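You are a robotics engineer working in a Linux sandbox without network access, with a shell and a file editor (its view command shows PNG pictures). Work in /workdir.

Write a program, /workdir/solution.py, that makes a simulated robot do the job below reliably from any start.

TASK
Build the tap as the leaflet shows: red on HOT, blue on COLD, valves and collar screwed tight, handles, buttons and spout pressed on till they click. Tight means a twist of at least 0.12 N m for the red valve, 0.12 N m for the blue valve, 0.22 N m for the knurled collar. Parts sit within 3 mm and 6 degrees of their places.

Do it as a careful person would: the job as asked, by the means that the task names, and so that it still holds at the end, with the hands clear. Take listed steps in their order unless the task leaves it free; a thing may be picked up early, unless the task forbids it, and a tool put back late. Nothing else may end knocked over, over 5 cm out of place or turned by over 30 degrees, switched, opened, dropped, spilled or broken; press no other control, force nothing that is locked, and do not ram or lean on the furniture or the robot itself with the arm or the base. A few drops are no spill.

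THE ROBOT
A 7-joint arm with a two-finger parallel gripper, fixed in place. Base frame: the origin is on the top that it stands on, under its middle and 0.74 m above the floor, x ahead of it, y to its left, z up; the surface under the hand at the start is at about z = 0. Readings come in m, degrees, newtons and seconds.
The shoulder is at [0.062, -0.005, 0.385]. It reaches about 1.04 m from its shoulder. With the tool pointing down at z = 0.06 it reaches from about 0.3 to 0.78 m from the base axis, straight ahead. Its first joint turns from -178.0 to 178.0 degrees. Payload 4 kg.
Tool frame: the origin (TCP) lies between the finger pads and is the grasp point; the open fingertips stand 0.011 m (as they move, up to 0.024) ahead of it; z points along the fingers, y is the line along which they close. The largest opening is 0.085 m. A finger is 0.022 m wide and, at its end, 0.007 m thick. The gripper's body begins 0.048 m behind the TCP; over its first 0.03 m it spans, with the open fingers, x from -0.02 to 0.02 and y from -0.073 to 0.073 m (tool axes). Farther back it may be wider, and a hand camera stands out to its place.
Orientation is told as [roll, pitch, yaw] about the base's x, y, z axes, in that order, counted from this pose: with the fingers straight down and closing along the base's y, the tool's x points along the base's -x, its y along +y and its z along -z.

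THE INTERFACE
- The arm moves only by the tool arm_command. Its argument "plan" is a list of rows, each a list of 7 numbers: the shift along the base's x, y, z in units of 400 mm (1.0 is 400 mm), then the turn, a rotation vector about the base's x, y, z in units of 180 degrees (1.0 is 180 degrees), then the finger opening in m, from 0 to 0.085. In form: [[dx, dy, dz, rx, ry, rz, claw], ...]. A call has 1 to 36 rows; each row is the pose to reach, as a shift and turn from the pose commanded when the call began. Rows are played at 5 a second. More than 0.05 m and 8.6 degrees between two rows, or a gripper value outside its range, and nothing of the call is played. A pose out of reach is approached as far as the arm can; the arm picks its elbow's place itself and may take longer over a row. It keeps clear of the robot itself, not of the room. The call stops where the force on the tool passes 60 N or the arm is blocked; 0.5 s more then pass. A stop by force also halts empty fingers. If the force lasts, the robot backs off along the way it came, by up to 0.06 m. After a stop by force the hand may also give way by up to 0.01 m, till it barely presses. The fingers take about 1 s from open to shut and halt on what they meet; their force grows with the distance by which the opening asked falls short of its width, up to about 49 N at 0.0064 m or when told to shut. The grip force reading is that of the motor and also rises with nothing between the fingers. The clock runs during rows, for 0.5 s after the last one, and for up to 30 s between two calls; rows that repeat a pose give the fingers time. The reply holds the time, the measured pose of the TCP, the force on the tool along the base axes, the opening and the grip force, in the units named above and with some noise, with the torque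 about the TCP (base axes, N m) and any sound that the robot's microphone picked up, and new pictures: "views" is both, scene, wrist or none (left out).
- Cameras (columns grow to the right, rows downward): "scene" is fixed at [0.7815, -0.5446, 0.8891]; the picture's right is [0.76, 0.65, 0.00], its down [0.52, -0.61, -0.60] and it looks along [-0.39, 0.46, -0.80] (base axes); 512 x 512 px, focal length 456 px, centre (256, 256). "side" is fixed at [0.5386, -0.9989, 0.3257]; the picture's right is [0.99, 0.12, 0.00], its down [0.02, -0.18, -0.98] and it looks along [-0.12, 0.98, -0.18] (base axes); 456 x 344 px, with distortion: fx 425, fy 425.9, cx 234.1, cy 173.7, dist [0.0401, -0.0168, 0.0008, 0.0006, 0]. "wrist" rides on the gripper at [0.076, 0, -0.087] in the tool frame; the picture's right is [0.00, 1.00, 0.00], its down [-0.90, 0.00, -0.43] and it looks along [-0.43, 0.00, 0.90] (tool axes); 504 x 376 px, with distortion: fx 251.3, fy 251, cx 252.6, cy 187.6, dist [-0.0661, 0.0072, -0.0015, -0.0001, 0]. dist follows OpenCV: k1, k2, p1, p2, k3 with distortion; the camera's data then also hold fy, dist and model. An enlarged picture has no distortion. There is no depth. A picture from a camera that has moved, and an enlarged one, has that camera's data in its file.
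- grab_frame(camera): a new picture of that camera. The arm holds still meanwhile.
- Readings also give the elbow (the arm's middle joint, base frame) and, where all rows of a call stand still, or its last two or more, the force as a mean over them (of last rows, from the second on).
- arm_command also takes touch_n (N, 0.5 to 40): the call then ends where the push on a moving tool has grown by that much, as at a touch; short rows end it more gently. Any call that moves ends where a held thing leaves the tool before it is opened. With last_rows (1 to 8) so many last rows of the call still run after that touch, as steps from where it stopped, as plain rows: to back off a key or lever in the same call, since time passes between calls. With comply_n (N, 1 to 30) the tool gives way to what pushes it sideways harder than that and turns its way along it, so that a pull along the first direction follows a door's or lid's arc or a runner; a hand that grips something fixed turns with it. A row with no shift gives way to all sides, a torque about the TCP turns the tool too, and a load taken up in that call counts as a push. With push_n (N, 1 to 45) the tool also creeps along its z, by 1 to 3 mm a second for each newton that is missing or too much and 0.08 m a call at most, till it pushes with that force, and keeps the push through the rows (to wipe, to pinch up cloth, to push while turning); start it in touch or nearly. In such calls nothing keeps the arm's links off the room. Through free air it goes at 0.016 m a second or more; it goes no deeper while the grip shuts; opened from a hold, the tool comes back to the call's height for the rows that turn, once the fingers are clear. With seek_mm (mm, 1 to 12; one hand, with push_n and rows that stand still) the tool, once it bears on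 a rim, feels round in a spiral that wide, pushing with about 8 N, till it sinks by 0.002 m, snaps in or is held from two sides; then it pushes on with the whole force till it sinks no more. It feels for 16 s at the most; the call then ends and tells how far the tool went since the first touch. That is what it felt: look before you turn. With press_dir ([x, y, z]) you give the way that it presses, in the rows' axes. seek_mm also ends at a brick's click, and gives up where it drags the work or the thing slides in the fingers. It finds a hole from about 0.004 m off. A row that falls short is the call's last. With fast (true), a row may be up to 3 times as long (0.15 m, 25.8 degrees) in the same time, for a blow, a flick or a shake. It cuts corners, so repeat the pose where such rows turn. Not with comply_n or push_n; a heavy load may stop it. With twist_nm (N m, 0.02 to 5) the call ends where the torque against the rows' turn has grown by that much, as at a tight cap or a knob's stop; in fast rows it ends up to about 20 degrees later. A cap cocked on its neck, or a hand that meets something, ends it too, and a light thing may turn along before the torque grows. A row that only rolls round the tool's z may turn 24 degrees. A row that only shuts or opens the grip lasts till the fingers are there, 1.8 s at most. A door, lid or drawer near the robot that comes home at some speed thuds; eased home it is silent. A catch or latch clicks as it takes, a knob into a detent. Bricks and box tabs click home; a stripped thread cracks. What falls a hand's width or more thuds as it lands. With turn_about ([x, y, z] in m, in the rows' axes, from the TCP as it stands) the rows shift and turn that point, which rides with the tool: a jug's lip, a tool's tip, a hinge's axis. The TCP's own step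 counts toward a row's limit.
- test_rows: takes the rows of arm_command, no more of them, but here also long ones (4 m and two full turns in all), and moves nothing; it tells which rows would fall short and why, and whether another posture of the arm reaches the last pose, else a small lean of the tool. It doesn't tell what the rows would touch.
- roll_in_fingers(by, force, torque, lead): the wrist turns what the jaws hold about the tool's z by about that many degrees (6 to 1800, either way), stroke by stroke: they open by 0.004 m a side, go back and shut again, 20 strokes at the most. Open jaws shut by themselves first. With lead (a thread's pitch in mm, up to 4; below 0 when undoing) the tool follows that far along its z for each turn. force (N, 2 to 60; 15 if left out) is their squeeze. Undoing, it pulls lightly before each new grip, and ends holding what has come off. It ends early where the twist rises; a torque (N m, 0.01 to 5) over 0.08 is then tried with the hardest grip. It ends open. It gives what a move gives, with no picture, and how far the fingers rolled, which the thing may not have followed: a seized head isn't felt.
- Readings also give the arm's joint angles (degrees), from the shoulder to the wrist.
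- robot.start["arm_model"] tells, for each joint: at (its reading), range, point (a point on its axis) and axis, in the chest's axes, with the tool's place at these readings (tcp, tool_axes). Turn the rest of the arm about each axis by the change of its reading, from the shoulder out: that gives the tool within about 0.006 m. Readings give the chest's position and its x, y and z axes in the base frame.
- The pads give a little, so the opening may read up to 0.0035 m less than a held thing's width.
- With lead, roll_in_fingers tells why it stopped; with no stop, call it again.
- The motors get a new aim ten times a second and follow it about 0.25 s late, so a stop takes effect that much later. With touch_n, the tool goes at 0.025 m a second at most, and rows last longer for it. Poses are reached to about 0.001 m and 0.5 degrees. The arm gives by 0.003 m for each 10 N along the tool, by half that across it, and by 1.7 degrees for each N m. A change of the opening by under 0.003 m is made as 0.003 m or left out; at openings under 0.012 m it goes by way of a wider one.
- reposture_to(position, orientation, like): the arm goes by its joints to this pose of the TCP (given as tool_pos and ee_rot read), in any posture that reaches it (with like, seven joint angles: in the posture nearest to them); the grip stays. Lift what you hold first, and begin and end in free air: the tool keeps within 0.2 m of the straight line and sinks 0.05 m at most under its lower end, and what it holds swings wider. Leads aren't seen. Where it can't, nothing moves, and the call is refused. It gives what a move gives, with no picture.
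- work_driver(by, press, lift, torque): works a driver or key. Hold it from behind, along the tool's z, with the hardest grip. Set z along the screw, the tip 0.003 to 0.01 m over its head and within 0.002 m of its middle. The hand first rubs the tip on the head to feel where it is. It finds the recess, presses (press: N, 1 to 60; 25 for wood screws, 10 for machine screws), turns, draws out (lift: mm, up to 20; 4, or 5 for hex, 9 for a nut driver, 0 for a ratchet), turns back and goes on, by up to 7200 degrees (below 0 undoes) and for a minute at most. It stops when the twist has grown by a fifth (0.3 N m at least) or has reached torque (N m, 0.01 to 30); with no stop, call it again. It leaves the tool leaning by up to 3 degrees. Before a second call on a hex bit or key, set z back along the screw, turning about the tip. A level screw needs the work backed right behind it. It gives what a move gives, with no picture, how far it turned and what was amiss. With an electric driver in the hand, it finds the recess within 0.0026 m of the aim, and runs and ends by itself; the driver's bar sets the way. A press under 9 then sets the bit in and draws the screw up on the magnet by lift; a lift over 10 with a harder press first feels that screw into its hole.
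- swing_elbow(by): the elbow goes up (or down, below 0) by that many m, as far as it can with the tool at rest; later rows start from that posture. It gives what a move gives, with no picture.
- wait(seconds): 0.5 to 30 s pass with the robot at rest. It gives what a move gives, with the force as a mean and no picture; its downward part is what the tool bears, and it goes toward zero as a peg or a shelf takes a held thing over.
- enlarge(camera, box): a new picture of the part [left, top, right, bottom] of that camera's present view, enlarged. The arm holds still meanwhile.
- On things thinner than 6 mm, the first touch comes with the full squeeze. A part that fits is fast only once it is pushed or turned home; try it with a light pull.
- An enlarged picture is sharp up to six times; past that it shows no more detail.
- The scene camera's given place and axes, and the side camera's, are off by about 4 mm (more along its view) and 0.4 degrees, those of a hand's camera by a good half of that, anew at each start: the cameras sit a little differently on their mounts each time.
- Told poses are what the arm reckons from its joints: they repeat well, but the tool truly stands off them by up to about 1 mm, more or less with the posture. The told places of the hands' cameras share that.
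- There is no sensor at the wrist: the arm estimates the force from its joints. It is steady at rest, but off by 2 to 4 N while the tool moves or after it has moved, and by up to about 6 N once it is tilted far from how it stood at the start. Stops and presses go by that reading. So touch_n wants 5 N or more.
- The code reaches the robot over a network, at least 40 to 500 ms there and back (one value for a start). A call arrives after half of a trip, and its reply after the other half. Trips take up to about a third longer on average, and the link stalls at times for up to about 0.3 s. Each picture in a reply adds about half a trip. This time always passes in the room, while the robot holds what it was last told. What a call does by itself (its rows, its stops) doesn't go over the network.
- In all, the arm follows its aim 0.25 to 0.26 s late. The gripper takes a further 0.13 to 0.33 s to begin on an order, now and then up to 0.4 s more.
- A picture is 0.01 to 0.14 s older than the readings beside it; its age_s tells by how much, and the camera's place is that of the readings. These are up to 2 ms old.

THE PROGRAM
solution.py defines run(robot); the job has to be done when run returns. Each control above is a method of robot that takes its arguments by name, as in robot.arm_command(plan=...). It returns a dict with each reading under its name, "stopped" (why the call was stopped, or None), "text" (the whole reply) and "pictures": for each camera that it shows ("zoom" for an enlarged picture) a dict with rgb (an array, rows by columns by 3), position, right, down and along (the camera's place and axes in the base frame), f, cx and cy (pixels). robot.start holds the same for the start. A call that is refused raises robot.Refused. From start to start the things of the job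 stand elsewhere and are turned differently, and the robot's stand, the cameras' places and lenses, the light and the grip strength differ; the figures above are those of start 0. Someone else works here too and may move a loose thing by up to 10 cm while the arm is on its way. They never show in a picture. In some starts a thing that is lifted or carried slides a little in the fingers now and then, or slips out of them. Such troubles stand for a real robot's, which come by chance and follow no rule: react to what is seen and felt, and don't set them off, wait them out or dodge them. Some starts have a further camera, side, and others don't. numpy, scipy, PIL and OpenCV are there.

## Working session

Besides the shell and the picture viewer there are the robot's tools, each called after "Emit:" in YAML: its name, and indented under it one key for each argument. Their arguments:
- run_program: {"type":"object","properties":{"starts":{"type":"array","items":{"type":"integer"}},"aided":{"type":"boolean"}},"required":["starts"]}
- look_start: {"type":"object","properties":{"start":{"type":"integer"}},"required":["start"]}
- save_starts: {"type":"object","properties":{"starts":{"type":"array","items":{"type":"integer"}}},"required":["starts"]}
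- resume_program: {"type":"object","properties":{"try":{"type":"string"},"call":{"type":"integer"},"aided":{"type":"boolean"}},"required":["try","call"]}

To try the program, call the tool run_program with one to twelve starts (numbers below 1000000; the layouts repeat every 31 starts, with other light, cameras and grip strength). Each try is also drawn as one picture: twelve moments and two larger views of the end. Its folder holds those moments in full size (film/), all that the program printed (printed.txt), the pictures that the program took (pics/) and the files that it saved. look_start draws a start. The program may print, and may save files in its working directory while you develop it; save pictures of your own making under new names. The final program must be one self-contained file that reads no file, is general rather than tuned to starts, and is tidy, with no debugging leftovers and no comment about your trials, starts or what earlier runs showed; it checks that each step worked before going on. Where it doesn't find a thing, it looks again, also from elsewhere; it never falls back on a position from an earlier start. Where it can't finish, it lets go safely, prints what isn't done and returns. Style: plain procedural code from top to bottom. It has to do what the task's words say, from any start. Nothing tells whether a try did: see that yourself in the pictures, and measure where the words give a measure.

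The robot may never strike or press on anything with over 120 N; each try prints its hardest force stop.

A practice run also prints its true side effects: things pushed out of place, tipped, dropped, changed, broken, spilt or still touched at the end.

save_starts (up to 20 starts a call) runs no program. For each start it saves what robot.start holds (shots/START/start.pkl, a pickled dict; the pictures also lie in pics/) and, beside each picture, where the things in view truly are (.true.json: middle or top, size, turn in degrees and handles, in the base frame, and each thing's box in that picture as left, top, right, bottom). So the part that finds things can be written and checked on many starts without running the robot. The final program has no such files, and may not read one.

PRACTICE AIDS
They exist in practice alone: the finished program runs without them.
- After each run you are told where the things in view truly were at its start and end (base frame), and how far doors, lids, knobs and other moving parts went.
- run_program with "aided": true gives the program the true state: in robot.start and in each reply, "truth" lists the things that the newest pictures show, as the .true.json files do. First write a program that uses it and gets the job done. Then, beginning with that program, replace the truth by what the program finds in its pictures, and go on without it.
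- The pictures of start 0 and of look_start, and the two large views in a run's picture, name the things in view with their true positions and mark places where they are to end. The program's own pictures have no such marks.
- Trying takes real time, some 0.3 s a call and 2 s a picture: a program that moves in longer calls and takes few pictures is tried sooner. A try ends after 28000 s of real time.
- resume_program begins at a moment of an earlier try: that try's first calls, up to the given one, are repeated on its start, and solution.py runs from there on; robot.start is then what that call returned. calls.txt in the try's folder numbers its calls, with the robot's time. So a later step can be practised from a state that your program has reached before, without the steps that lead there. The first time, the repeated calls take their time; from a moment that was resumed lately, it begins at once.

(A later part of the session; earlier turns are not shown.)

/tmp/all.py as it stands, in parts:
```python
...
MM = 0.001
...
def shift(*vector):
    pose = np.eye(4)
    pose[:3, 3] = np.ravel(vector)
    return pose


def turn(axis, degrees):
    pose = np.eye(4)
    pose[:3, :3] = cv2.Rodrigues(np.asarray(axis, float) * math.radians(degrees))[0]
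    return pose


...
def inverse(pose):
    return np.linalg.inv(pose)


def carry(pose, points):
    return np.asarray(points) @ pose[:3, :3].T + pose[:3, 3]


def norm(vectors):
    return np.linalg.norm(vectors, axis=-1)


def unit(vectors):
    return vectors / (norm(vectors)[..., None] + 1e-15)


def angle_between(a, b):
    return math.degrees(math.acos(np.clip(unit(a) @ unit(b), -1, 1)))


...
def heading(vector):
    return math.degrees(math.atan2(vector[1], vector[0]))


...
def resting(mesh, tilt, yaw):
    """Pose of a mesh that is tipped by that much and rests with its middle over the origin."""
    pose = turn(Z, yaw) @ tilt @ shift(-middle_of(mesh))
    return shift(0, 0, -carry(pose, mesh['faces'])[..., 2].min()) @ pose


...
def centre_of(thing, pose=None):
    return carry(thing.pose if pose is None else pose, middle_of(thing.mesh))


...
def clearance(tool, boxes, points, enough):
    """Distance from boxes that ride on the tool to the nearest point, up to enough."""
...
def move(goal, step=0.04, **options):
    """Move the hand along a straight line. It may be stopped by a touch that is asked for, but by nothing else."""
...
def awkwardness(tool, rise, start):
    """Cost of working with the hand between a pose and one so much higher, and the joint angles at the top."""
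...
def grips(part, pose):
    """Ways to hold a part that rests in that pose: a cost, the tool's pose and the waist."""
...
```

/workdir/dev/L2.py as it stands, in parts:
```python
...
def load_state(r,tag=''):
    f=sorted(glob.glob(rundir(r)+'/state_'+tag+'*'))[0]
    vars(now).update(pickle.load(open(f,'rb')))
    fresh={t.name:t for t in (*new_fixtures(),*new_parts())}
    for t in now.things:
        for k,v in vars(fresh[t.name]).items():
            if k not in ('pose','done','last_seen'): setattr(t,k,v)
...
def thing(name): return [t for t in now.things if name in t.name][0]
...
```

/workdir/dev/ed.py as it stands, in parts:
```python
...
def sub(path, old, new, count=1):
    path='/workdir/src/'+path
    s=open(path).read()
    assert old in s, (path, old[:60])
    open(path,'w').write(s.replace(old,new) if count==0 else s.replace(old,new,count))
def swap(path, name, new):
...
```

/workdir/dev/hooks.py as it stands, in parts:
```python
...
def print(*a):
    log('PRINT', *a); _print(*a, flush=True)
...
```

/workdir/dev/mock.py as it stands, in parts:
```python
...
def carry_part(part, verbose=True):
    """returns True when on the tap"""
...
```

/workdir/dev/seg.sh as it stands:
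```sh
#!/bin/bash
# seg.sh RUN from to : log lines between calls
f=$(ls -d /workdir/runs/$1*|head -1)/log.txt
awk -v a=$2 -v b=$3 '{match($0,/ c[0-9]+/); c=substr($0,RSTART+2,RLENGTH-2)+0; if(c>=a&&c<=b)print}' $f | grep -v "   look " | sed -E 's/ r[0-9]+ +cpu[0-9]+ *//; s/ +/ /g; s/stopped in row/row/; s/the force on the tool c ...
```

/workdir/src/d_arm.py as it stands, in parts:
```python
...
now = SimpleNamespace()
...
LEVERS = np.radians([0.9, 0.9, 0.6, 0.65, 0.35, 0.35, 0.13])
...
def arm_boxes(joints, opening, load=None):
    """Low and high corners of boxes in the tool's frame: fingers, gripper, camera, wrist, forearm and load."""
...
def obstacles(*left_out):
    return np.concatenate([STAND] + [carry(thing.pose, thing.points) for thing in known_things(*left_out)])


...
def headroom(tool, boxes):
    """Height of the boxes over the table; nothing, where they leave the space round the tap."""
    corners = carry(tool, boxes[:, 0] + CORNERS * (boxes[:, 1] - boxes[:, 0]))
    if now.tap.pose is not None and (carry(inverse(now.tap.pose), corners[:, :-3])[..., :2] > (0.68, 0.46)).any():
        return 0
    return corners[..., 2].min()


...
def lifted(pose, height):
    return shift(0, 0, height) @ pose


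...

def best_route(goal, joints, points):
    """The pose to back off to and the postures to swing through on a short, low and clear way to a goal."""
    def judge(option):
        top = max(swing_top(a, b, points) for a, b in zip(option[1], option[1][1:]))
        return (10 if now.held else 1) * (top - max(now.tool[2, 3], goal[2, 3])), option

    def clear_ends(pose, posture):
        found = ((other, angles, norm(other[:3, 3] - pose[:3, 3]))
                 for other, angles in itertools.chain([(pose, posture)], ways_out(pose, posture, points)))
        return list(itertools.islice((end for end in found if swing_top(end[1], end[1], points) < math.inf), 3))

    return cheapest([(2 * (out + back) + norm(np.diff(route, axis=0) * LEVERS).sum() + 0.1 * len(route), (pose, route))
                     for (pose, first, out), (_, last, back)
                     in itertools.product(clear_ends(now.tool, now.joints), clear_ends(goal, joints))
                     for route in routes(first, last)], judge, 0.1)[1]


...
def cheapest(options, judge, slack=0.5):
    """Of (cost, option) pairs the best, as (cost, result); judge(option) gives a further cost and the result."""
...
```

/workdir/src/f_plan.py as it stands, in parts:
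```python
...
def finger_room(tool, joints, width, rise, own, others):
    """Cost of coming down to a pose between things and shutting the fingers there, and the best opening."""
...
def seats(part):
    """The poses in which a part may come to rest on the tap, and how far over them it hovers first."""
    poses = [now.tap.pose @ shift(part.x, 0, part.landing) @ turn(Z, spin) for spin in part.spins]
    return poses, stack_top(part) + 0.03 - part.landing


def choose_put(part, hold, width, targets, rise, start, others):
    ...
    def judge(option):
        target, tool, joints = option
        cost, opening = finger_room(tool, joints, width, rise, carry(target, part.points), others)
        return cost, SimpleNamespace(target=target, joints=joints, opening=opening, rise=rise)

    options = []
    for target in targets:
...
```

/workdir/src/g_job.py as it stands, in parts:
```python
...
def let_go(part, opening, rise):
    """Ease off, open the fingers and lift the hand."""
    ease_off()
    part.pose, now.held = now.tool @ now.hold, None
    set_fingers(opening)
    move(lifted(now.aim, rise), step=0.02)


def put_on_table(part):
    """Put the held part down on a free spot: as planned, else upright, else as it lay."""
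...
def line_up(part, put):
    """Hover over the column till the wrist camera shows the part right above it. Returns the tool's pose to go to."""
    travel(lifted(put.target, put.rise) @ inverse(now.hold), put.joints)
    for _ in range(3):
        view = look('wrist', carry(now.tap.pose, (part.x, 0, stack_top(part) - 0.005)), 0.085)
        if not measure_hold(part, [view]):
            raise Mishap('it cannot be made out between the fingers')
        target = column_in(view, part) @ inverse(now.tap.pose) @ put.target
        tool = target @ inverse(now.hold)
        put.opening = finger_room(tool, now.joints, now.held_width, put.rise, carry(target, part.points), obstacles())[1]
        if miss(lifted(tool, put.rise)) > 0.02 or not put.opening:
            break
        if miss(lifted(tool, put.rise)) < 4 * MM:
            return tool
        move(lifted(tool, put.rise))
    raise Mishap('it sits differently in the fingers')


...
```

```bash
cd /workdir && cat dev/ed.py dev/p4.py dev/mock.py; ls runs/026_start2/*.pkl; dev/seg.sh 026 505 560 200 | grep -v "fit #" | head -70
```

```text
import re
def sub(path, old, new, count=1):
    path='/workdir/src/'+path
    s=open(path).read()
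    assert old in s, (path, old[:60])
    open(path,'w').write(s.replace(old,new) if count==0 else s.replace(old,new,count))
def swap(path, name, new):
    path='/workdir/src/'+path
    s=open(path).read()
    start=s.index('\ndef %s('%name)+1
    m=re.search(r'\n\n\n(?=\S)', s[start:])
    end=start+m.start() if m else len(s.rstrip('\n'))
    if new.strip(): open(path,'w').write(s[:start]+new.strip('\n')+s[end:])
    else: open(path,'w').write((s[:start]+s[end+3:]) if m else s[:start].rstrip('\n')+'\n')
exec(open('/workdir/dev/L2.py').read())
r=sys.argv[1]; load_state(r); part=thing(sys.argv[2])
if part.kind=='spout':
    for p in now.parts[:-1]:
        p.pose=seats(p)[0][0]@shift(0,0,p.home-p.landing); p.done=True
print(P(part.pose), part.pose[:3,3], 'axis in tap', (inverse(now.tap.pose)@part.pose)[:3,2], 'tap', now.tap.pose[:3,3], heading(now.tap.pose[:,0]))
others=obstacles(part); own=carry(part.pose,part.points)
def which(tool,boxes,pts):
    local=carry(inverse(tool),pts); out=[]
    for i,(lo,hi) in enumerate(boxes):
        d=norm(np.maximum(np.maximum(lo-local,local-hi),0)); j=d.argmin()
        if d[j]<0.003: out.append((i,float(round(d[j]/MM,1)),np.round(carry(inverse(now.tap.pose),pts[j])/MM).astype(int).tolist()))
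    return out
n=0
for extra,tool,place in grips(part,part.pose):
    if extra>place.cost: continue
    n+=1
    if n>int(sys.argv[3]): break
    cost,joints=awkwardness(tool,LIFT,now.joints)
    s='w%.0f tilt %.0f camup %.1f awk %.1f '%(place.width/MM,angle_between(tool[:3,2],-Z),tool[2,0],cost)
    if joints is not None:
        shut=arm_boxes(joints,place.width)
        s+='head %.1f '%(headroom(tool,shut)/MM)+str(which(tool,shut,others))
    else:
        wrist = tool[:3, 3] - HAND * tool[:3, 2] - SHOULDER
        s+=' r %.3f'%norm(wrist)
    print(s)
exec(open('/workdir/dev/L2.py').read())
TR=[]
def command(control, aim=None, **k):
    if control=='reposture_to':
        for j in np.linspace(now.joints,np.array(k['like']),6): TR.append(tool_pose(j)[:3,3])
        now.joints=np.array(k['like'])
    else:
        ps=postures(aim)
        if ps: now.joints=min(ps,key=lambda p:joint_span(p,now.joints))
        TR.append(aim[:3,3])
    now.tool=now.aim=aim; now.stop=None
def carry_part(part, verbose=True):
    """returns True when on the tap"""
    t=time.time()
    g=plan_pick(part); T=part.pose@inverse(g.hold); tp=time.time()-t
    now.width=now.opening=g.opening
    travel(lifted(T,LIFT),g.joints)
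    now.held,now.hold,now.width,now.held_width=part,g.hold,g.width,g.width
    tg=(part.detour,LIFT) if part.detour else seats(part)
    c,put=choose_put(part,g.hold,g.width,*tg,g.joints,obstacles(part)); T2=put.target@inverse(g.hold)
    TR.clear(); t=time.time()
    try: travel(lifted(T2,put.rise),put.joints)
    finally: now.held=None
    tr=np.array(TR)
    if verbose: print('%-20s plan %4.1fs route %.1fs'%(part.name,tp,time.time()-t),'DETOUR %s'%P(put.target) if part.detour else '', 'pick %.0f/%.1f w%.0f'%(angle_between(T[:3,2],-Z),T[2,0],g.width/MM),'put %.0f/%.1f cost %.1f'%(angle_between(T2[:3,2],-Z),T2[2,0],c),'top %.0f end %.0f len %.0f'%(tr[:,2].max()/MM,tr[-1,2]/MM,norm(np.diff(tr,axis=0)).sum()/MM),flush=True)
    part.pose=put.target
    return not part.detour
if __name__=='__main__' and 'mock' in sys.argv[0]:
  for r in sys.argv[1:]:
    load_state(r); print('==',r)
    for part in now.parts:
        try:
            for _ in range(3):
                if carry_part(part): break
        except Mishap as e: print(part.name,e)
        part.pose=seats(part)[0][0]@shift(0,0,part.home-part.landing); part.done=True
runs/026_start2/state_00_c49.pkl
runs/026_start2/state_01_c191.pkl
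runs/026_start2/state_02_c290.pkl
runs/026_start2/state_03_c328.pkl
runs/026_start2/state_04_c370.pkl
runs/026_start2/state_05_c413.pkl
runs/026_start2/state_06_c495.pkl
runs/026_start2/state_end_c962.pkl
runs/026_start2/state_lost_c106.pkl
runs/026_start2/state_lost_c221.pkl
runs/026_start2/state_lost_c244.pkl
runs/026_start2/state_lost_c318.pkl
runs/026_start2/state_lost_c341.pkl
runs/026_start2/state_lost_c429.pkl
runs/026_start2/state_lost_c510.pkl
runs/026_start2/state_lost_c64.pkl
runs/026_start2/state_lost_c72.pkl
runs/026_start2/state_lost_c78.pkl
runs/026_start2/state_lost_c88.pkl
runs/026_start2/state_lost_c97.pkl
runs/026_start2/state_pin_c108.pkl
runs/026_start2/state_pin_c148.pkl
runs/026_start2/state_pin_c208.pkl
runs/026_start2/state_pin_c223.pkl
runs/026_start2/state_pin_c246.pkl
runs/026_start2/state_pin_c318.pkl
runs/026_start2/state_pin_c343.pkl
runs/026_start2/state_pin_c431.pkl
runs/026_start2/state_pin_c460.pkl
runs/026_start2/state_pin_c512.pkl
runs/026_start2/state_pin_c534.pkl
runs/026_start2/state_pin_c554.pkl
runs/026_start2/state_pin_c574.pkl
runs/026_start2/state_pin_c594.pkl
runs/026_start2/state_pin_c614.pkl
runs/026_start2/state_pin_c634.pkl
runs/026_start2/state_pin_c654.pkl
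runs/026_start2/state_pin_c66.pkl
runs/026_start2/state_pin_c674.pkl
runs/026_start2/state_pin_c694.pkl
runs/026_start2/state_pin_c714.pkl
runs/026_start2/state_pin_c734.pkl
runs/026_start2/state_pin_c74.pkl
runs/026_start2/state_pin_c755.pkl
runs/026_start2/state_pin_c775.pkl
runs/026_start2/state_pin_c795.pkl
runs/026_start2/state_pin_c80.pkl
runs/026_start2/state_pin_c815.pkl
runs/026_start2/state_pin_c835.pkl
runs/026_start2/state_pin_c855.pkl
runs/026_start2/state_pin_c875.pkl
runs/026_start2/state_pin_c895.pkl
runs/026_start2/state_pin_c90.pkl
runs/026_start2/state_pin_c915.pkl
runs/026_start2/state_pin_c935.pkl
runs/026_start2/state_pin_c955.pkl
runs/026_start2/state_pin_c99.pkl
[1114 c505] . repos 0 (113.7 -31.4 203.4 | yaw 51.3 tilt 14.1) w18.8 F [-0.4 0.1 1.1] J [19 36 -1 98 21 42 63] 
[1116 c506] . repos 0 (-28.3 -17.1 180.8 | yaw 24.6 tilt 13.0) w18.8 F [-0.1 1.2 0.6] J [ 10 33 0 112 18 42 44] 
[1116 c506] DROP red button on HOT (-29.7 -18.7 149.3 | yaw -167.8 tilt 2.6)
[1118 c507] . arm_c 3 (-27.8 -17.0 180.7 | yaw 24.7 tilt 13.0) w38.3 F [-0.2 1.2 0.8] J [ 10 33 0 112 18 42 44] >> heard: thud
[1120 c508] . arm_c 1 (-27.8 -17.0 180.7 | yaw 24.7 tilt 13.0) w0.0 F [-0.1 1.2 0.8] J [ 10 33 0 112 18 42 44] 
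[1120 c508] PRINT red button on HOT: the held thing left the tool (test)
[1120 c508] PRINT red button on HOT: it slipped out of the fingers
[1121 c509] . arm_c 3 (-28.0 -17.2 261.0 | yaw 24.7 tilt 12.9) w0.0 F [-1.1 0.3 1.1] J [ 9 24 -2 107 16 55 49] 
[1123 c510] . arm_c 1 (-27.2 -16.9 260.9 | yaw 24.7 tilt 13.0) w85.0 F [-0.8 0.3 1.4] J [ 9 24 -2 107 16 55 49] 
[1123 c510] FIND AGAIN red button on HOT
[1123 c510] TRUE red index button [ -36.6 -119.8 8.8] yaw -199 tilt 180
[1123 c512] match red button on HOT 0.87 (-36.9 -120.6 16.8 | yaw -44.9 tilt 179.9)
[1123 c512] PIN red button on HOT [ -37. -121. 9.]
[1123 c512] route 2
[1129 c513] . repos 0 (-21.6 -139.8 129.8 | yaw -53.7 tilt 0.2) w85.0 F [0. 1.1 0.1] J [-9 44 0 99 0 37 0] 
[1130 c514] . arm_c 1 (-23.2 -140.1 130.5 | yaw -53.6 tilt 0.2) w85.0 F [0.6 1.6 0. ] J [-9 44 0 99 0 37 0] 
[1130 c515] route 2
[1136 c516] . repos 0 (-55.4 -133.6 130.9 | yaw -143.8 tilt 0.1) w85.0 F [ 0.5 0.4 -0.5] J [-11 42 2 104 -2 34 -85] 
[1137 c517] . arm_c 1 (-55.8 -134.3 130.4 | yaw -143.8 tilt 0.1) w85.0 F [ 0.8 0.8 -0.3] J [-11 42 2 104 -2 34 -85] 
[1137 c518] like wrist red button on HOT 0.81 (-37.8 -120.6 16.5 | yaw -42.1 tilt 179.4)
[1137 c518] like wrist red button on HOT 0.67 (-37.8 -120.6 -2.3 | yaw -60.1 tilt 0.2)
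[1137 c518] like wrist red button on HOT 0.51 (-36.6 -119.5 -2.3 | yaw -45.3 tilt 9.8)
[1137 c518] like wrist red button on HOT 0.79 (-37.8 -120.7 16.5 | yaw 146.5 tilt 178.6)
[1137 c518] like wrist red button on HOT 0.80 (-37.8 -120.7 16.5 | yaw -145.5 tilt 178.9)
[1137 c518] PINNED red button on HOT (array([ -37.8, -120.6, 8.5]), '(-37.8 -120.6 16.5 | yaw -42.1 tilt 179.4)') TRUE red index button [ -36.6 -119.8 8.8] yaw -199 tilt 180
[1137 c518] plan red button on HOT tool (-37.7 -120.5 25.6 | yaw -132.1 tilt 0.1) camup -0.00 width 0.019 open 0.035 J [ -9. 48. 0. 105. 0. 28. -78.] detour
[1169 c519] . arm_c 1 (-55.7 -134.2 130.4 | yaw -143.7 tilt 0.1) w35.1 F [ 0.6 0.9 -0.3] J [-11 42 2 104 -2 34 -85] 
[1170 c520] . arm_c 2 (-37.1 -120.3 80.6 | yaw -131.9 tilt 0.3) w35.1 F [-0.6 0.8 1.4] J [ -9 48 -1 105 1 28 -79] 
[1170 c521] like wrist red button on HOT 0.76 (-37.9 -120.6 16.3 | yaw -36.2 tilt 179.7)
[1170 c521] letter (-137, np.float32(0.13667667))
[1170 c521] plan red button on HOT tool (-37.8 -120.5 27.4 | yaw -126.2 tilt 0.1) camup 0.00 width 0.019 open 0.035 J [ -9. 47. 0. 105. -0. 28. -72.] detour
[1201 c522] . arm_c 1 (-37.9 -120.9 82.2 | yaw -126.2 tilt 0.3) w35.1 F [0.8 0.6 0.6] J [-10 48 -2 105 3 28 -75] 
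[1201 c523] like wrist red button on HOT 0.76 (-38.1 -120.4 16.1 | yaw -42.1 tilt 179.8)
[1201 c523] letter (-150, np.float32(0.15110664))
[1203 c524] . arm_c 1 (-38.1 -120.0 57.2 | yaw -126.3 tilt 0.2) w35.1 F [0.6 1.3 1.4] J [-10 51 -1 105 3 24 -75] 
[1205 c525] . arm_c 6 (-38.2 -120.2 26.9 | yaw -126.3 tilt 0.3) w35.1 F [-0.5 -0.2 0.8] J [-10 54 -1 104 3 21 -75] {'touch_n': 12} 
[1207 c526] . arm_c 1 (-38.1 -120.1 27.1 | yaw -126.3 tilt 0.3) w18.8 F [-0.4 -0.3 1.2] J [-10 54 -1 104 3 21 -75] 
[1208 c527] . arm_c 3 (-38.1 -119.9 82.6 | yaw -126.3 tilt 0.3) w18.8 F [0.3 0.3 0. ] J [-11 47 -3 105 5 28 -77] 
[1209 c528] . arm_c 3 (-75.3 -199.3 82.6 | yaw -135.4 tilt 0.2) w18.8 F [0.1 1.2 1.2] J [-19 51 -1 95 2 34 -74] 
[1209 c528] hold before [ 0.2 0. 11. ] [-0.009 0.001 1. ]
[1209 c528] TRUE red index button [ -74. -199.7 63.9] yaw -208 tilt 180
[1209 c529] letter (-89, np.float32(0.14772439))
[1209 c529] hold [ 0.7 -0.2 10.8] [-0.01 0.002 1. ]
[1212 c530] . arm_c 2 (-74.3 -199.4 41.9 | yaw -135.3 tilt 0.2) w18.8 F [0.4 0.7 0.5] J [-18 56 -1 94 2 30 -74] 
[1215 c531] . arm_c 10 (-74.7 -200.0 27.2 | yaw -135.3 tilt 0.2) w18.8 F [-0.6 0.2 1.2] J [-18 57 -1 94 1 28 -74] {'touch_n': 6} >> row 10: TOUCH
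[1215 c531] LETGO red button on HOT (-75.1 -200.6 16.4 | yaw -51.1 tilt 179.6)
[1216 c532] . arm_c 1 (-74.7 -200.0 27.1 | yaw -135.3 tilt 0.2) w35.1 F [-0.4 0.1 0.4] J [-18 57 -1 94 1 28 -74] 
[1217 c533] . arm_c 3 (-74.9 -199.1 82.1 | yaw -135.3 tilt 0.2) w35.1 F [ 0.4 0.9 -0.2] J [-18 51 0 95 1 34 -73] 
[1219 c534] . arm_c 1 (-74.7 -199.4 82.0 | yaw -135.3 tilt 0.2) w85.0 F [0.4 1. 0.1] J [-18 51 0 95 1 34 -73] 
[1219 c534] PIN red button on HOT [ -75. -201. 8.]
[1219 c534] route 2
[1224 c535] . repos 0 (-63.9 -221.5 130.5 | yaw -62.4 tilt 0.3) w85.0 F [0.3 0.3 0. ] J [-18 48 0 89 0 43 0] 
[1225 c536] . arm_c 1 (-64.3 -222.2 130.3 | yaw -62.5 tilt 0.3) w85.0 F [0.6 0.2 0.2] J [-18 48 0 89 0 43 0] 
[1225 c536] TRUE red index button [ -73.3 -199. 8.9] yaw -208 tilt 180
[1225 c537] route 2
[1231 c538] . repos 0 (-52.3 -189.6 130.3 | yaw 27.1 tilt 0.2) w85.0 F [ 0.3 0.6 -0.5] J [-16 46 -2 94 2 40 85] 
[1232 c539] . arm_c 1 (-53.7 -189.8 129.9 | yaw 27.5 tilt 0.2) w85.0 F [ 0.3 0.9 -0.3] J [-16 46 -2 94 2 40 86] 
[1232 c540] like wrist red button on HOT 0.79 (-74.5 -200.2 16.2 | yaw -61.4 tilt 179.5)
[1232 c540] like wrist red button on HOT 0.66 (-74.3 -200.2 -2.6 | yaw -44.9 tilt 0.7)
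[1232 c540] like wrist red button on HOT 0.65 (-74.5 -200.3 -2.6 | yaw -163.9 tilt 0.8)
[1232 c540] like wrist red button on HOT 0.79 (-74.5 -200.2 16.2 | yaw 118.4 tilt 178.9)
[1232 c540] like wrist red button on HOT 0.80 (-74.4 -200.2 16.2 | yaw -110.3 tilt 179.1)
[1232 c540] PINNED red button on HOT (array([ -74.5, -200.2, 8.2]), '(-74.4 -200.2 16.2 | yaw -110.3 tilt 179.1)') TRUE red index button [ -73.3 -199. 8.9] yaw -208 tilt 180
[1232 c540] plan red button on HOT tool (-74.4 -200.4 27.4 | yaw 24.7 tilt 0.9) camup 0.00 width 0.019 open 0.035 J [-18. 51. 0. 94. -0. 36. 87.] detour
[1264 c541] . arm_c 1 (-53.3 -189.6 129.9 | yaw 27.6 tilt 0.2) w35.1 F [ 0.1 0.6 -0.1] J [-16 46 -2 94 2 40 86] 
[1265 c542] . arm_c 2 (-74.1 -200.4 82.5 | yaw 24.9 tilt 0.8) w35.1 F [-0.1 1.2 0.3] J [-19 51 -2 94 2 36 86] 
[1265 c543] like wrist red button on HOT 0.72 (-74.2 -200.5 16.6 | yaw -104.2 tilt 179.4)
[1265 c543] letter (34, np.float32(0.18145196))
[1267 c544] . arm_c 1 (-74.0 -200.4 57.4 | yaw 24.9 tilt 0.9) w35.1 F [0.7 0.5 0.5] J [-19 54 -1 94 0 33 88] 
[1269 c545] . arm_c 6 (-74.2 -200.6 27.5 | yaw 24.9 tilt 0.9) w35.1 F [-0.2 0.1 1.1] J [-19 58 -1 93 0 30 88] {'touch_n': 12} 
```

```bash
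cd /workdir && cat > /tmp/e.py <<'EOF'
exec(open('/workdir/dev/ed.py').read())
sub('d_arm.py','def best_route(goal, joints, points):','def best_route(goal, joints, points, reluctance):')
sub('d_arm.py','''    return cheapest([(2 * (out + back) + norm(np.diff(route, axis=0) * LEVERS).sum() + 0.1 * len(route), (pose, route))
                     for''','''    return cheapest([(reluctance * out + 2 * back + norm(np.diff(route, axis=0) * LEVERS).sum() + 0.1 * len(route),
                      (pose, route)) for''')
sub('d_arm.py','''    for _ in range(3):
        start, route = best_route(goal, joints, points) or (None, None)''','''    for reluctance in (2, 100, 100):
        start, route = best_route(goal, joints, points, reluctance) or (None, None)''')
sub('f_plan.py','''        target, tool, joints = option
        cost, opening = finger_room(tool, joints, width, rise, carry(target, part.points), others)
        return cost, SimpleNamespace''','''        target, tool, joints = option
        fall = np.clip(1.5 * MM - headroom(tool, arm_boxes(joints, width)), 0, 8 * MM)
        target, tool = lifted(target, fall), lifted(tool, fall)
        cost, opening = finger_room(tool, joints, width, rise, carry(target, part.points), others)
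        return cost + fall / (4 * MM), SimpleNamespace''')
EOF
python /tmp/e.py; grep -n "reluctance" -A3 src/d_arm.py | head -30
cat > dev/mc.py <<'EOF'
exec(open('/workdir/dev/mock.py').read().split("if __name__")[0])
# mc.py RUN kind tiltlist n seed [board]
r,kind,n,seed=sys.argv[1],sys.argv[2],int(sys.argv[4]),int(sys.argv[5])
tilts=eval(sys.argv[3]); rng=np.random.default_rng(seed)
for tilt in tilts:
  for k in range(n):
    load_state(r,'00'); part=thing(kind)
    for p in now.parts[:now.parts.index(part)]:
        p.pose=seats(p)[0][0]@shift(0,0,p.home-p.landing); p.done=True
    others=obstacles(part)
    while True:
        onboard=len(sys.argv)>6
        off=rng.uniform((-.135,-.045),(.135,.045)) if onboard else rng.uniform((-.3,-.27),(.3,.12))
        pose=shift(carry(now.tap.pose,(*off,0))*(1,1,0)+Z*0.0205*onboard)@resting(part.solid,turn(Y if kind=='spout' else X,tilt)@turn(Z,0 if kind=='spout' else rng.uniform(0,360) if tilt%180==0 or kind not in('valve','handle') else 0),rng.uniform(0,360))
        pts=carry(pose,part.points)[::3]; oo=others[(norm(others[:,:2]-centre_of(part,pose)[:2])<part.size)&(others[:,2]>0.0202*onboard)]
        inb=(abs(off)<(.14,.05)).all()
        if inb==onboard and (len(oo)==0 or norm(oo[:,None]-pts[None]).min()>0.003): break
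    part.pose=pose; print('--',kind,tilt,np.round(off/MM),flush=True)
    try:
        for _ in range(4):
            if carry_part(part): break
            t=angle_between(part.pose[:3,2],Z)
            want={'button':(0,50,90,180),'liner':(0,82,180),'handle':(0,27,153,180)}.get(part.kind,(0,90,180))
            if part.kind not in('valve','spout'):
                if part.kind=='handle': new=0 if t<90 else 180
                else: new=min(want,key=lambda w:abs(w-t))
                ax=unit(np.cross(Z,part.pose[:3,2]))
                part.pose=shift(centre_of(part)*(1,1,0))@resting(part.solid,turn(ax,new-t)@shift(-part.pose[:3,3])@part.pose,0)
        else: print('FAIL loop')
    except Mishap as e: print('FAIL',e)
EOF
(timeout 550 python dev/mc.py 026 button "[180,90,50]" 3 0 > /tmp/m1.txt 2>&1 &  timeout 550 python dev/mc.py 025_start1 spout "[90,-90]" 4 0 > /tmp/m2.txt 2>&1; wait); cat /tmp/m1.txt /tmp/m2.txt
```

```text
232:def best_route(goal, joints, points, reluctance):
233-    """The pose to back off to and the postures to swing through on a short, low and clear way to a goal."""
234-    def judge(option):
235-        top = max(swing_top(a, b, points) for a, b in zip(option[1], option[1][1:]))
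--
243:    return cheapest([(reluctance * out + 2 * back + norm(np.diff(route, axis=0) * LEVERS).sum() + 0.1 * len(route),
244-                      (pose, route)) for (pose, first, out), (_, last, back)
245-                     in itertools.product(clear_ends(now.tool, now.joints), clear_ends(goal, joints))
246-                     for route in routes(first, last)], judge, 0.1)[1]
--
255:    for reluctance in (2, 100, 100):
256:        start, route = best_route(goal, joints, points, reluctance) or (None, None)
257-        if route is None:
258-            break
259-        if miss(start) < MM:
-- button 180 [  82. -165.]
red button on HOT    plan  9.7s route 0.2s DETOUR (70.1 -181.1 13.6 | yaw -38.7 tilt 77.1) pick 45/-0.7 w19 put 58/0.8 cost 5.1 top 85 end 78 len 149
red button on HOT    plan  1.6s route 3.7s  pick 45/-0.7 w19 put 45/0.7 cost 5.5 top 207 end 167 len 730
-- button 180 [188.  86.]
red button on HOT    plan 11.1s route 0.1s DETOUR (224.9 67.2 13.2 | yaw -177.3 tilt 77.0) pick 45/-0.7 w19 put 58/0.8 cost 5.7 top 81 end 78 len 45
red button on HOT    plan  1.4s route 1.5s  pick 30/0.5 w19 put 60/-0.9 cost 7.4 top 169 end 166 len 621
-- button 180 [26. 95.]
red button on HOT    plan  8.0s route 6.6s DETOUR (-79.7 -206.2 13.9 | yaw -177.7 tilt 77.1) pick 45/-0.7 w19 put 58/0.8 cost 5.4 top 179 end 78 len 408
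red button on HOT    plan  2.0s route 5.3s  pick 45/-0.7 w19 put 45/0.7 cost 6.3 top 207 end 167 len 335
-- button 90 [ 214. -257.]
red button on HOT    plan 20.0s route 0.1s DETOUR (80.3 -169.0 10.0 | yaw 139.0 tilt 89.9) pick 17/0.3 w19 put 17/0.3 cost 1.0 top 85 end 85 len 163
red button on HOT    plan  1.7s route 3.1s  pick 60/0.9 w19 put 30/-0.5 cost 4.6 top 171 end 171 len 899
-- button 90 [218. -59.]
red button on HOT    plan  1.5s route 19.9s  pick 32/0.5 w19 put 60/-0.9 cost 8.6 top 227 end 166 len 1189
-- button 90 [-283. -222.]
red button on HOT    plan  1.7s route 8.6s  pick 34/0.5 w19 put 60/-0.9 cost 7.3 top 206 end 166 len 583
-- button 50 [  69. -120.]
red button on HOT    plan  0.6s route 0.2s  pick 45/-0.7 w19 put 5/0.1 cost 2.5 top 174 end 174 len 240
-- button 50 [-219.   11.]
FAIL there is no room to grip it
-- button 50 [-8. 77.]
FAIL there is no room to grip it
-- spout 90 [  82. -165.]
spout                plan 15.3s route 0.1s DETOUR (87.9 -196.3 11.9 | yaw 167.0 tilt 90.0) pick 0/0.0 w21 put 0/0.0 cost 0.1 top 83 end 83 len 112
FAIL there is no clear way for the arm
-- spout 90 [261.  48.]
spout                plan 14.7s route 0.1s DETOUR (178.3 -133.3 11.8 | yaw 167.0 tilt 90.0) pick 0/0.0 w21 put 0/0.0 cost 0.5 top 83 end 83 len 313
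FAIL there is no clear way for the arm
-- spout 90 [ 214. -257.]
FAIL there is no clear way for the arm
-- spout 90 [  69. -120.]
FAIL there is no room to grip it
-- spout -90 [289.  -3.]
spout                plan 13.2s route 0.1s DETOUR (238.0 -291.7 11.7 | yaw -13.0 tilt 90.0) pick 0/0.0 w21 put 0/0.0 cost 0.5 top 83 end 83 len 220
spout                plan 13.5s route 0.0s DETOUR (238.0 -291.7 11.7 | yaw -13.0 tilt 90.0) pick 0/0.0 w21 put 0/0.0 cost 0.0 top 83 end 83 len 0
spout                plan 13.2s route 0.0s DETOUR (238.0 -291.7 11.7 | yaw -13.0 tilt 90.0) pick 0/0.0 w21 put 0/0.0 cost 0.0 top 83 end 83 len 0
spout                plan 14.0s route 0.0s DETOUR (238.0 -291.7 11.7 | yaw -13.0 tilt 90.0) pick 0/0.0 w21 put 0/0.0 cost 0.0 top 83 end 83 len 0
FAIL loop
-- spout -90 [  57. -138.]
spout                plan 13.9s route 0.5s DETOUR (88.7 -193.9 11.9 | yaw -13.0 tilt 90.0) pick 15/-0.3 w21 put 15/-0.3 cost 0.4 top 125 end 85 len 176
spout                plan 13.4s route 0.0s DETOUR (88.7 -193.9 11.9 | yaw -13.0 tilt 90.0) pick 0/-0.0 w21 put 0/-0.0 cost 0.0 top 83 end 83 len 0
spout                plan 14.4s route 0.0s DETOUR (88.7 -193.9 11.9 | yaw -13.0 tilt 90.0) pick 0/-0.0 w21 put 0/-0.0 cost 0.0 top 83 end 83 len 0
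spout                plan 14.7s route 0.0s DETOUR (88.7 -193.9 11.9 | yaw -13.0 tilt 90.0) pick 0/-0.0 w21 put 0/-0.0 cost 0.0 top 83 end 83 len 0
FAIL loop
-- spout -90 [ 234. -181.]
spout                plan 14.8s route 0.0s DETOUR (156.8 -314.9 11.8 | yaw -13.0 tilt 90.0) pick 0/0.0 w21 put 0/0.0 cost 0.2 top 83 end 83 len 0
spout                plan 14.4s route 0.0s DETOUR (156.8 -314.9 11.8 | yaw -13.0 tilt 90.0) pick 0/0.0 w21 put 0/0.0 cost 0.0 top 83 end 83 len 0
spout                plan 14.7s route 0.0s DETOUR (156.8 -314.9 11.8 | yaw -13.0 tilt 90.0) pick 0/0.0 w21 put 0/0.0 cost 0.0 top 83 end 83 len 0
spout                plan 14.9s route 0.0s DETOUR (156.8 -314.9 11.8 | yaw -13.0 tilt 90.0) pick 0/0.0 w21 put 0/0.0 cost 0.0 top 83 end 83 len 0
FAIL loop
-- spout -90 [ -98. -211.]
spout                plan 13.4s route 1.2s DETOUR (108.6 -161.7 11.9 | yaw -13.0 tilt 90.0) pick 30/-0.5 w21 put 30/-0.5 cost 1.1 top 165 end 85 len 323
spout                plan 14.3s route 0.0s DETOUR (108.6 -161.7 11.9 | yaw -13.0 tilt 90.0) pick 15/-0.3 w21 put 15/-0.3 cost 0.2 top 85 end 85 len 0
spout                plan 16.2s route 0.0s DETOUR (108.6 -161.7 11.9 | yaw -13.0 tilt 90.0) pick 15/-0.3 w21 put 15/-0.3 cost 0.2 top 85 end 85 len 0
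spout                plan 15.3s route 0.0s DETOUR (108.6 -161.7 11.9 | yaw -13.0 tilt 90.0) pick 15/-0.3 w21 put 15/-0.3 cost 0.2 top 85 end 85 len 0
FAIL loop
```

```bash
cd /workdir && cat > dev/p6.py <<'EOF'
exec(open('/workdir/dev/L2.py').read())
def which(tool,boxes,pts,lim=0.003):
    local=carry(inverse(tool),pts); out=[]
    for i,(lo,hi) in enumerate(boxes):
        d=norm(np.maximum(np.maximum(lo-local,local-hi),0)); j=d.argmin()
        if d[j]<lim: out.append((i,float(round(d[j]/MM,1)),np.round(carry(inverse(now.tap.pose),pts[j])/MM).astype(int).tolist()))
    return out
for r in sys.argv[1:]:
  load_state(r,'00'); part=thing('spout')
  for p in now.parts[:-1]:
    p.pose=seats(p)[0][0]@shift(0,0,p.home-p.landing); p.done=True
  print(r,'tap', now.tap.pose[:3,3], heading(now.tap.pose[:,0]))
  others=obstacles(part); target=seats(part)[0][0]; rise=seats(part)[1]
  for tilt in (90,-90):
    pose=shift(carry(now.tap.pose,(0.09,-0.2,0))*(1,1,0))@resting(part.solid,turn(Y,tilt),0)
    for extra,tool,place in grips(part,pose):
        if extra>place.cost: continue
        hold=inverse(tool)@pose; t2=target@inverse(hold)
        if t2[2,2]>-0.4: continue
        if abs(carry(pose,place.across)[2]-pose[2,3])>0.1: continue
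        c,j=awkwardness(t2,rise,now.joints)
        s='%d pick %.0f/%.1f put %.0f/%.1f awk %.1f'%(tilt,angle_between(tool[:3,2],-Z),tool[2,0],angle_between(t2[:3,2],-Z),t2[2,0],c)
        J=j if j is not None else now.joints
        s+=' J %s'%(None if j is None else np.round(j))+' head %.1f'%(headroom(tool,arm_boxes(J,place.width)[:13])/MM)+' own '+str(which(t2,arm_boxes(J,place.width+0.01),carry(target,part.points)))+' others '+str(which(t2,arm_boxes(J,place.width+0.01),others))
        print(s)
EOF
python dev/p6.py 025_start1 025_start0 026; cat dev/lay.py | head -30
```

```text
025_start1 tap [ 0.3999  0.3113 -0.    ] -0.6078937251539545
90 pick 30/0.5 put 60/-0.9 awk 3.9 J [ 80.  46.   0. 131.  98.  60.   3.] head 4.0 own [] others [(10, 1.7, [-119, 0, 110])]
90 pick 45/0.7 put 45/-0.7 awk 2.6 J [ 72.  35.   0. 128.  91.  42.  23.] head 4.0 own [] others []
90 pick 60/0.9 put 30/-0.5 awk 1.6 J [ 61.  29.   0. 122.  64.  29.  61.] head 4.0 own [] others []
90 pick 30/-0.5 put 60/0.9 awk 4.4 J [ 80.  46.   0. 131. -82. -60.   3.] head 4.0 own [] others []
90 pick 45/-0.7 put 45/0.7 awk 3.0 J [ 72.  35.   0. 128. -89. -42.  23.] head 4.0 own [] others []
-90 pick 30/-0.5 put 60/0.9 awk inf J None head 4.0 own [] others []
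-90 pick 45/-0.7 put 45/0.7 awk 2.8 J [ 28.  63.   0.  55. -20. 102. 154.] head 4.0 own [] others []
-90 pick 30/0.5 put 60/-0.9 awk inf J None head 4.0 own [] others [(10, 1.7, [119, 0, 110])]
-90 pick 45/0.7 put 45/-0.7 awk 2.3 J [ 28.  63.   0.  55. -20. 102. -26.] head 4.0 own [] others []
-90 pick 60/0.9 put 30/-0.5 awk 1.3 J [ 31.  51.   0.  71. -15.  84. -27.] head 4.0 own [] others []
025_start0 tap [ 0.5038 -0.0625 -0.0009] -45.17198090918115
90 pick 30/0.5 put 60/-0.9 awk 4.2 J [ 30.  47.   0. 138. 107.  61.  -5.] head 4.0 own [] others [(10, 1.7, [-119, 0, 110])]
90 pick 45/0.7 put 45/-0.7 awk 2.9 J [ 21.  34.   0. 135. 103.  41.  16.] head 4.0 own [] others []
90 pick 60/0.9 put 30/-0.5 awk 2.1 J [ 10.  27.   0. 127.  73.  25.  57.] head 4.0 own [] others []
90 pick 30/-0.5 put 60/0.9 awk 4.4 J [ 30.  47.   0. 138. -73. -61.  -5.] head 4.0 own [] others []
90 pick 45/-0.7 put 45/0.7 awk 2.9 J [ 21.  34.   0. 135. -77. -41.  16.] head 4.0 own [] others []
-90 pick 30/-0.5 put 60/0.9 awk inf J None head 4.0 own [] others []
-90 pick 45/-0.7 put 45/0.7 awk 3.1 J [-21.  63.   0.  56. -18. 103. 158.] head 4.0 own [] others []
-90 pick 30/0.5 put 60/-0.9 awk inf J None head 4.0 own [] others [(10, 1.7, [119, 0, 110])]
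-90 pick 45/0.7 put 45/-0.7 awk 2.3 J [-21.  63.   0.  56. -18. 103. -22.] head 4.0 own [] others []
-90 pick 60/0.9 put 30/-0.5 awk 1.3 J [-18.  51.   0.  72. -13.  84. -23.] head 4.0 own [] others []
026 tap [ 0.4523  0.0417 -0.0006] 44.94821364681652
90 pick 30/0.5 put 60/-0.9 awk inf J None head 4.0 own [] others [(10, 1.7, [-119, 0, 110])]
90 pick 45/0.7 put 45/-0.7 awk inf J None head 4.0 own [] others []
90 pick 60/0.9 put 30/-0.5 awk 2.2 J [-16.  24.   0. 135. -79.  27. -45.] head 4.0 own [] others []
90 pick 30/-0.5 put 60/0.9 awk inf J None head 4.0 own [] others []
90 pick 45/-0.7 put 45/0.7 awk inf J None head 4.0 own [] others []
-90 pick 30/-0.5 put 60/0.9 awk inf J None head 4.0 own [] others []
-90 pick 45/-0.7 put 45/0.7 awk 3.2 J [  20.   56.    0.   72. -163.  -94.   19.] head 4.0 own [] others []
-90 pick 30/0.5 put 60/-0.9 awk inf J None head 4.0 own [] others [(10, 1.7, [119, 0, 110])]
-90 pick 45/0.7 put 45/-0.7 awk 2.1 J [20. 56.  0. 72. 17. 94. 19.] head 4.0 own [] others []
-90 pick 60/0.9 put 30/-0.5 awk 1.0 J [17. 45.  0. 86. 14. 77. 21.] head 4.0 own [] others []
exec(open('/workdir/dev/L2.py').read())
import matplotlib
```

```bash
cd /workdir && cat > /tmp/e.py <<'EOF'
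exec(open('/workdir/dev/ed.py').read())
swap('f_plan.py','finger_room','''
def way_off(part, tool):
    """The direction in which the open hand leaves a part. A finger under the spout's arch cannot go straight up."""
    return -tool[:3, 2] if part.kind == 'spout' else Z


def finger_room(tool, joints, width, rise, own, others, way=Z):
    """Cost of coming along a line to a pose between things and shutting the fingers there, and the best opening."""
    shut = arm_boxes(joints, width)
    most = clearance(tool, shut, others, 8 * MM) if headroom(tool, shut) > MM else 0
    points, best = np.concatenate([own, others]), (MM, None)
    for spare in (16 * MM, 10 * MM, 6 * MM):
        gap, boxes = min(most, spare / 2), arm_boxes(joints, width + spare)
        for distance in (0, 0.012, 0.03, rise):
            if gap > best[0]:
                gap = clearance(shift(distance * way) @ tool, boxes, points, gap)
        if gap > best[0]:
            best = (gap, width + spare)
    return (5 * (1 - best[0] / (8 * MM)) ** 2, best[1]) if best[1] else (math.inf, None)
''')
sub('f_plan.py','carry(target, part.points), others)\n        return cost + fall','carry(target, part.points), others, way_off(part, tool))\n        return cost + fall')
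sub('g_job.py','''        put.opening = finger_room(tool, now.joints, now.held_width, put.rise, carry(target, part.points), obstacles())[1]''','''        put.opening = finger_room(tool, now.joints, now.held_width, put.rise, carry(target, part.points), obstacles(),
                                  way_off(part, tool))[1]''')
sub('g_job.py','''    move(lifted(now.aim, rise), step=0.02)


def put_on_table''','''    move(shift(rise * way_off(part, now.aim)) @ now.aim, step=0.02)


def put_on_table''')
EOF
python /tmp/e.py
cat >> dev/mc.py <<'EOF'
EOF
python - <<'EOF'
s=open('/workdir/dev/mc.py').read()
s=s.replace("except Mishap as e: print('FAIL',e)","""except Mishap as e:
        print('FAIL',e); import traceback; tb=traceback.extract_tb(e.__traceback__); print('    ',[(f.name,f.lineno) for f in tb[1:]])
        pickle.dump(dict(vars(now)),open('/tmp/fail_%s_%s_%d.pkl'%(kind,tilt,k),'wb'))""")
open('/workdir/dev/mc.py','w').write(s)
EOF
(timeout 550 python dev/mc.py 026 button "[50]" 9 0 > /tmp/m1.txt 2>&1 &  timeout 550 python dev/mc.py 025_start1 spout "[90,-90]" 4 0 > /tmp/m2.txt 2>&1; wait); cat /tmp/m1.txt /tmp/m2.txt
```

```text
-- button 50 [  82. -165.]
red button on HOT    plan  0.7s route 0.6s  pick 32/-0.5 w19 put 19/0.3 cost 3.5 top 172 end 172 len 262
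-- button 50 [188.  86.]
red button on HOT    plan  1.0s route 0.2s  pick 34/0.5 w19 put 18/-0.3 cost 3.2 top 172 end 172 len 412
-- button 50 [26. 95.]
red button on HOT    plan  0.9s route 6.5s  pick 23/0.2 w19 put 32/-0.5 cost 3.9 top 172 end 172 len 363
-- button 50 [ 214. -257.]
red button on HOT    plan  1.0s route 1.1s  pick 16/0.3 w19 put 65/0.9 cost 7.9 top 168 end 168 len 701
-- button 50 [218. -59.]
red button on HOT    plan  0.6s route 0.2s  pick 31/0.5 w19 put 19/-0.3 cost 2.8 top 175 end 175 len 345
-- button 50 [-283. -222.]
red button on HOT    plan  0.6s route 0.8s  pick 32/0.5 w19 put 19/-0.3 cost 1.8 top 175 end 175 len 390
-- button 50 [  69. -120.]
red button on HOT    plan  0.6s route 0.2s  pick 45/-0.7 w19 put 5/0.1 cost 2.5 top 174 end 174 len 240
-- button 50 [-219.   11.]
FAIL there is no room to grip it
     [('carry_part', 15), ('plan_pick', 1302)]
-- button 50 [-8. 77.]
FAIL there is no room to grip it
     [('carry_part', 15), ('plan_pick', 1302)]
-- spout 90 [  82. -165.]
FAIL there is no clear way for the arm
     [('carry_part', 22), ('travel', 863)]
-- spout 90 [261.  48.]
spout                plan  6.3s route 0.1s DETOUR (178.3 -133.3 11.8 | yaw 167.0 tilt 90.0) pick 0/0.0 w21 put 0/0.0 cost 0.5 top 83 end 83 len 313
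FAIL there is no clear way for the arm
     [('carry_part', 22), ('travel', 863)]
-- spout 90 [ 214. -257.]
FAIL there is no clear way for the arm
     [('carry_part', 22), ('travel', 863)]
-- spout 90 [  69. -120.]
FAIL there is no room to grip it
     [('carry_part', 15), ('plan_pick', 1302)]
-- spout -90 [289.  -3.]
spout                plan  7.1s route 0.1s DETOUR (218.6 -305.7 11.8 | yaw -13.0 tilt 90.0) pick 0/0.0 w21 put 0/0.0 cost 0.5 top 83 end 83 len 232
FAIL there is no clear way for the arm
     [('carry_part', 22), ('travel', 863)]
-- spout -90 [  57. -138.]
FAIL there is no clear way for the arm
     [('carry_part', 22), ('travel', 863)]
-- spout -90 [ 234. -181.]
FAIL there is no clear way for the arm
     [('carry_part', 22), ('travel', 863)]
-- spout -90 [ -98. -211.]
FAIL there is no clear way for the arm
     [('carry_part', 22), ('travel', 863)]
```

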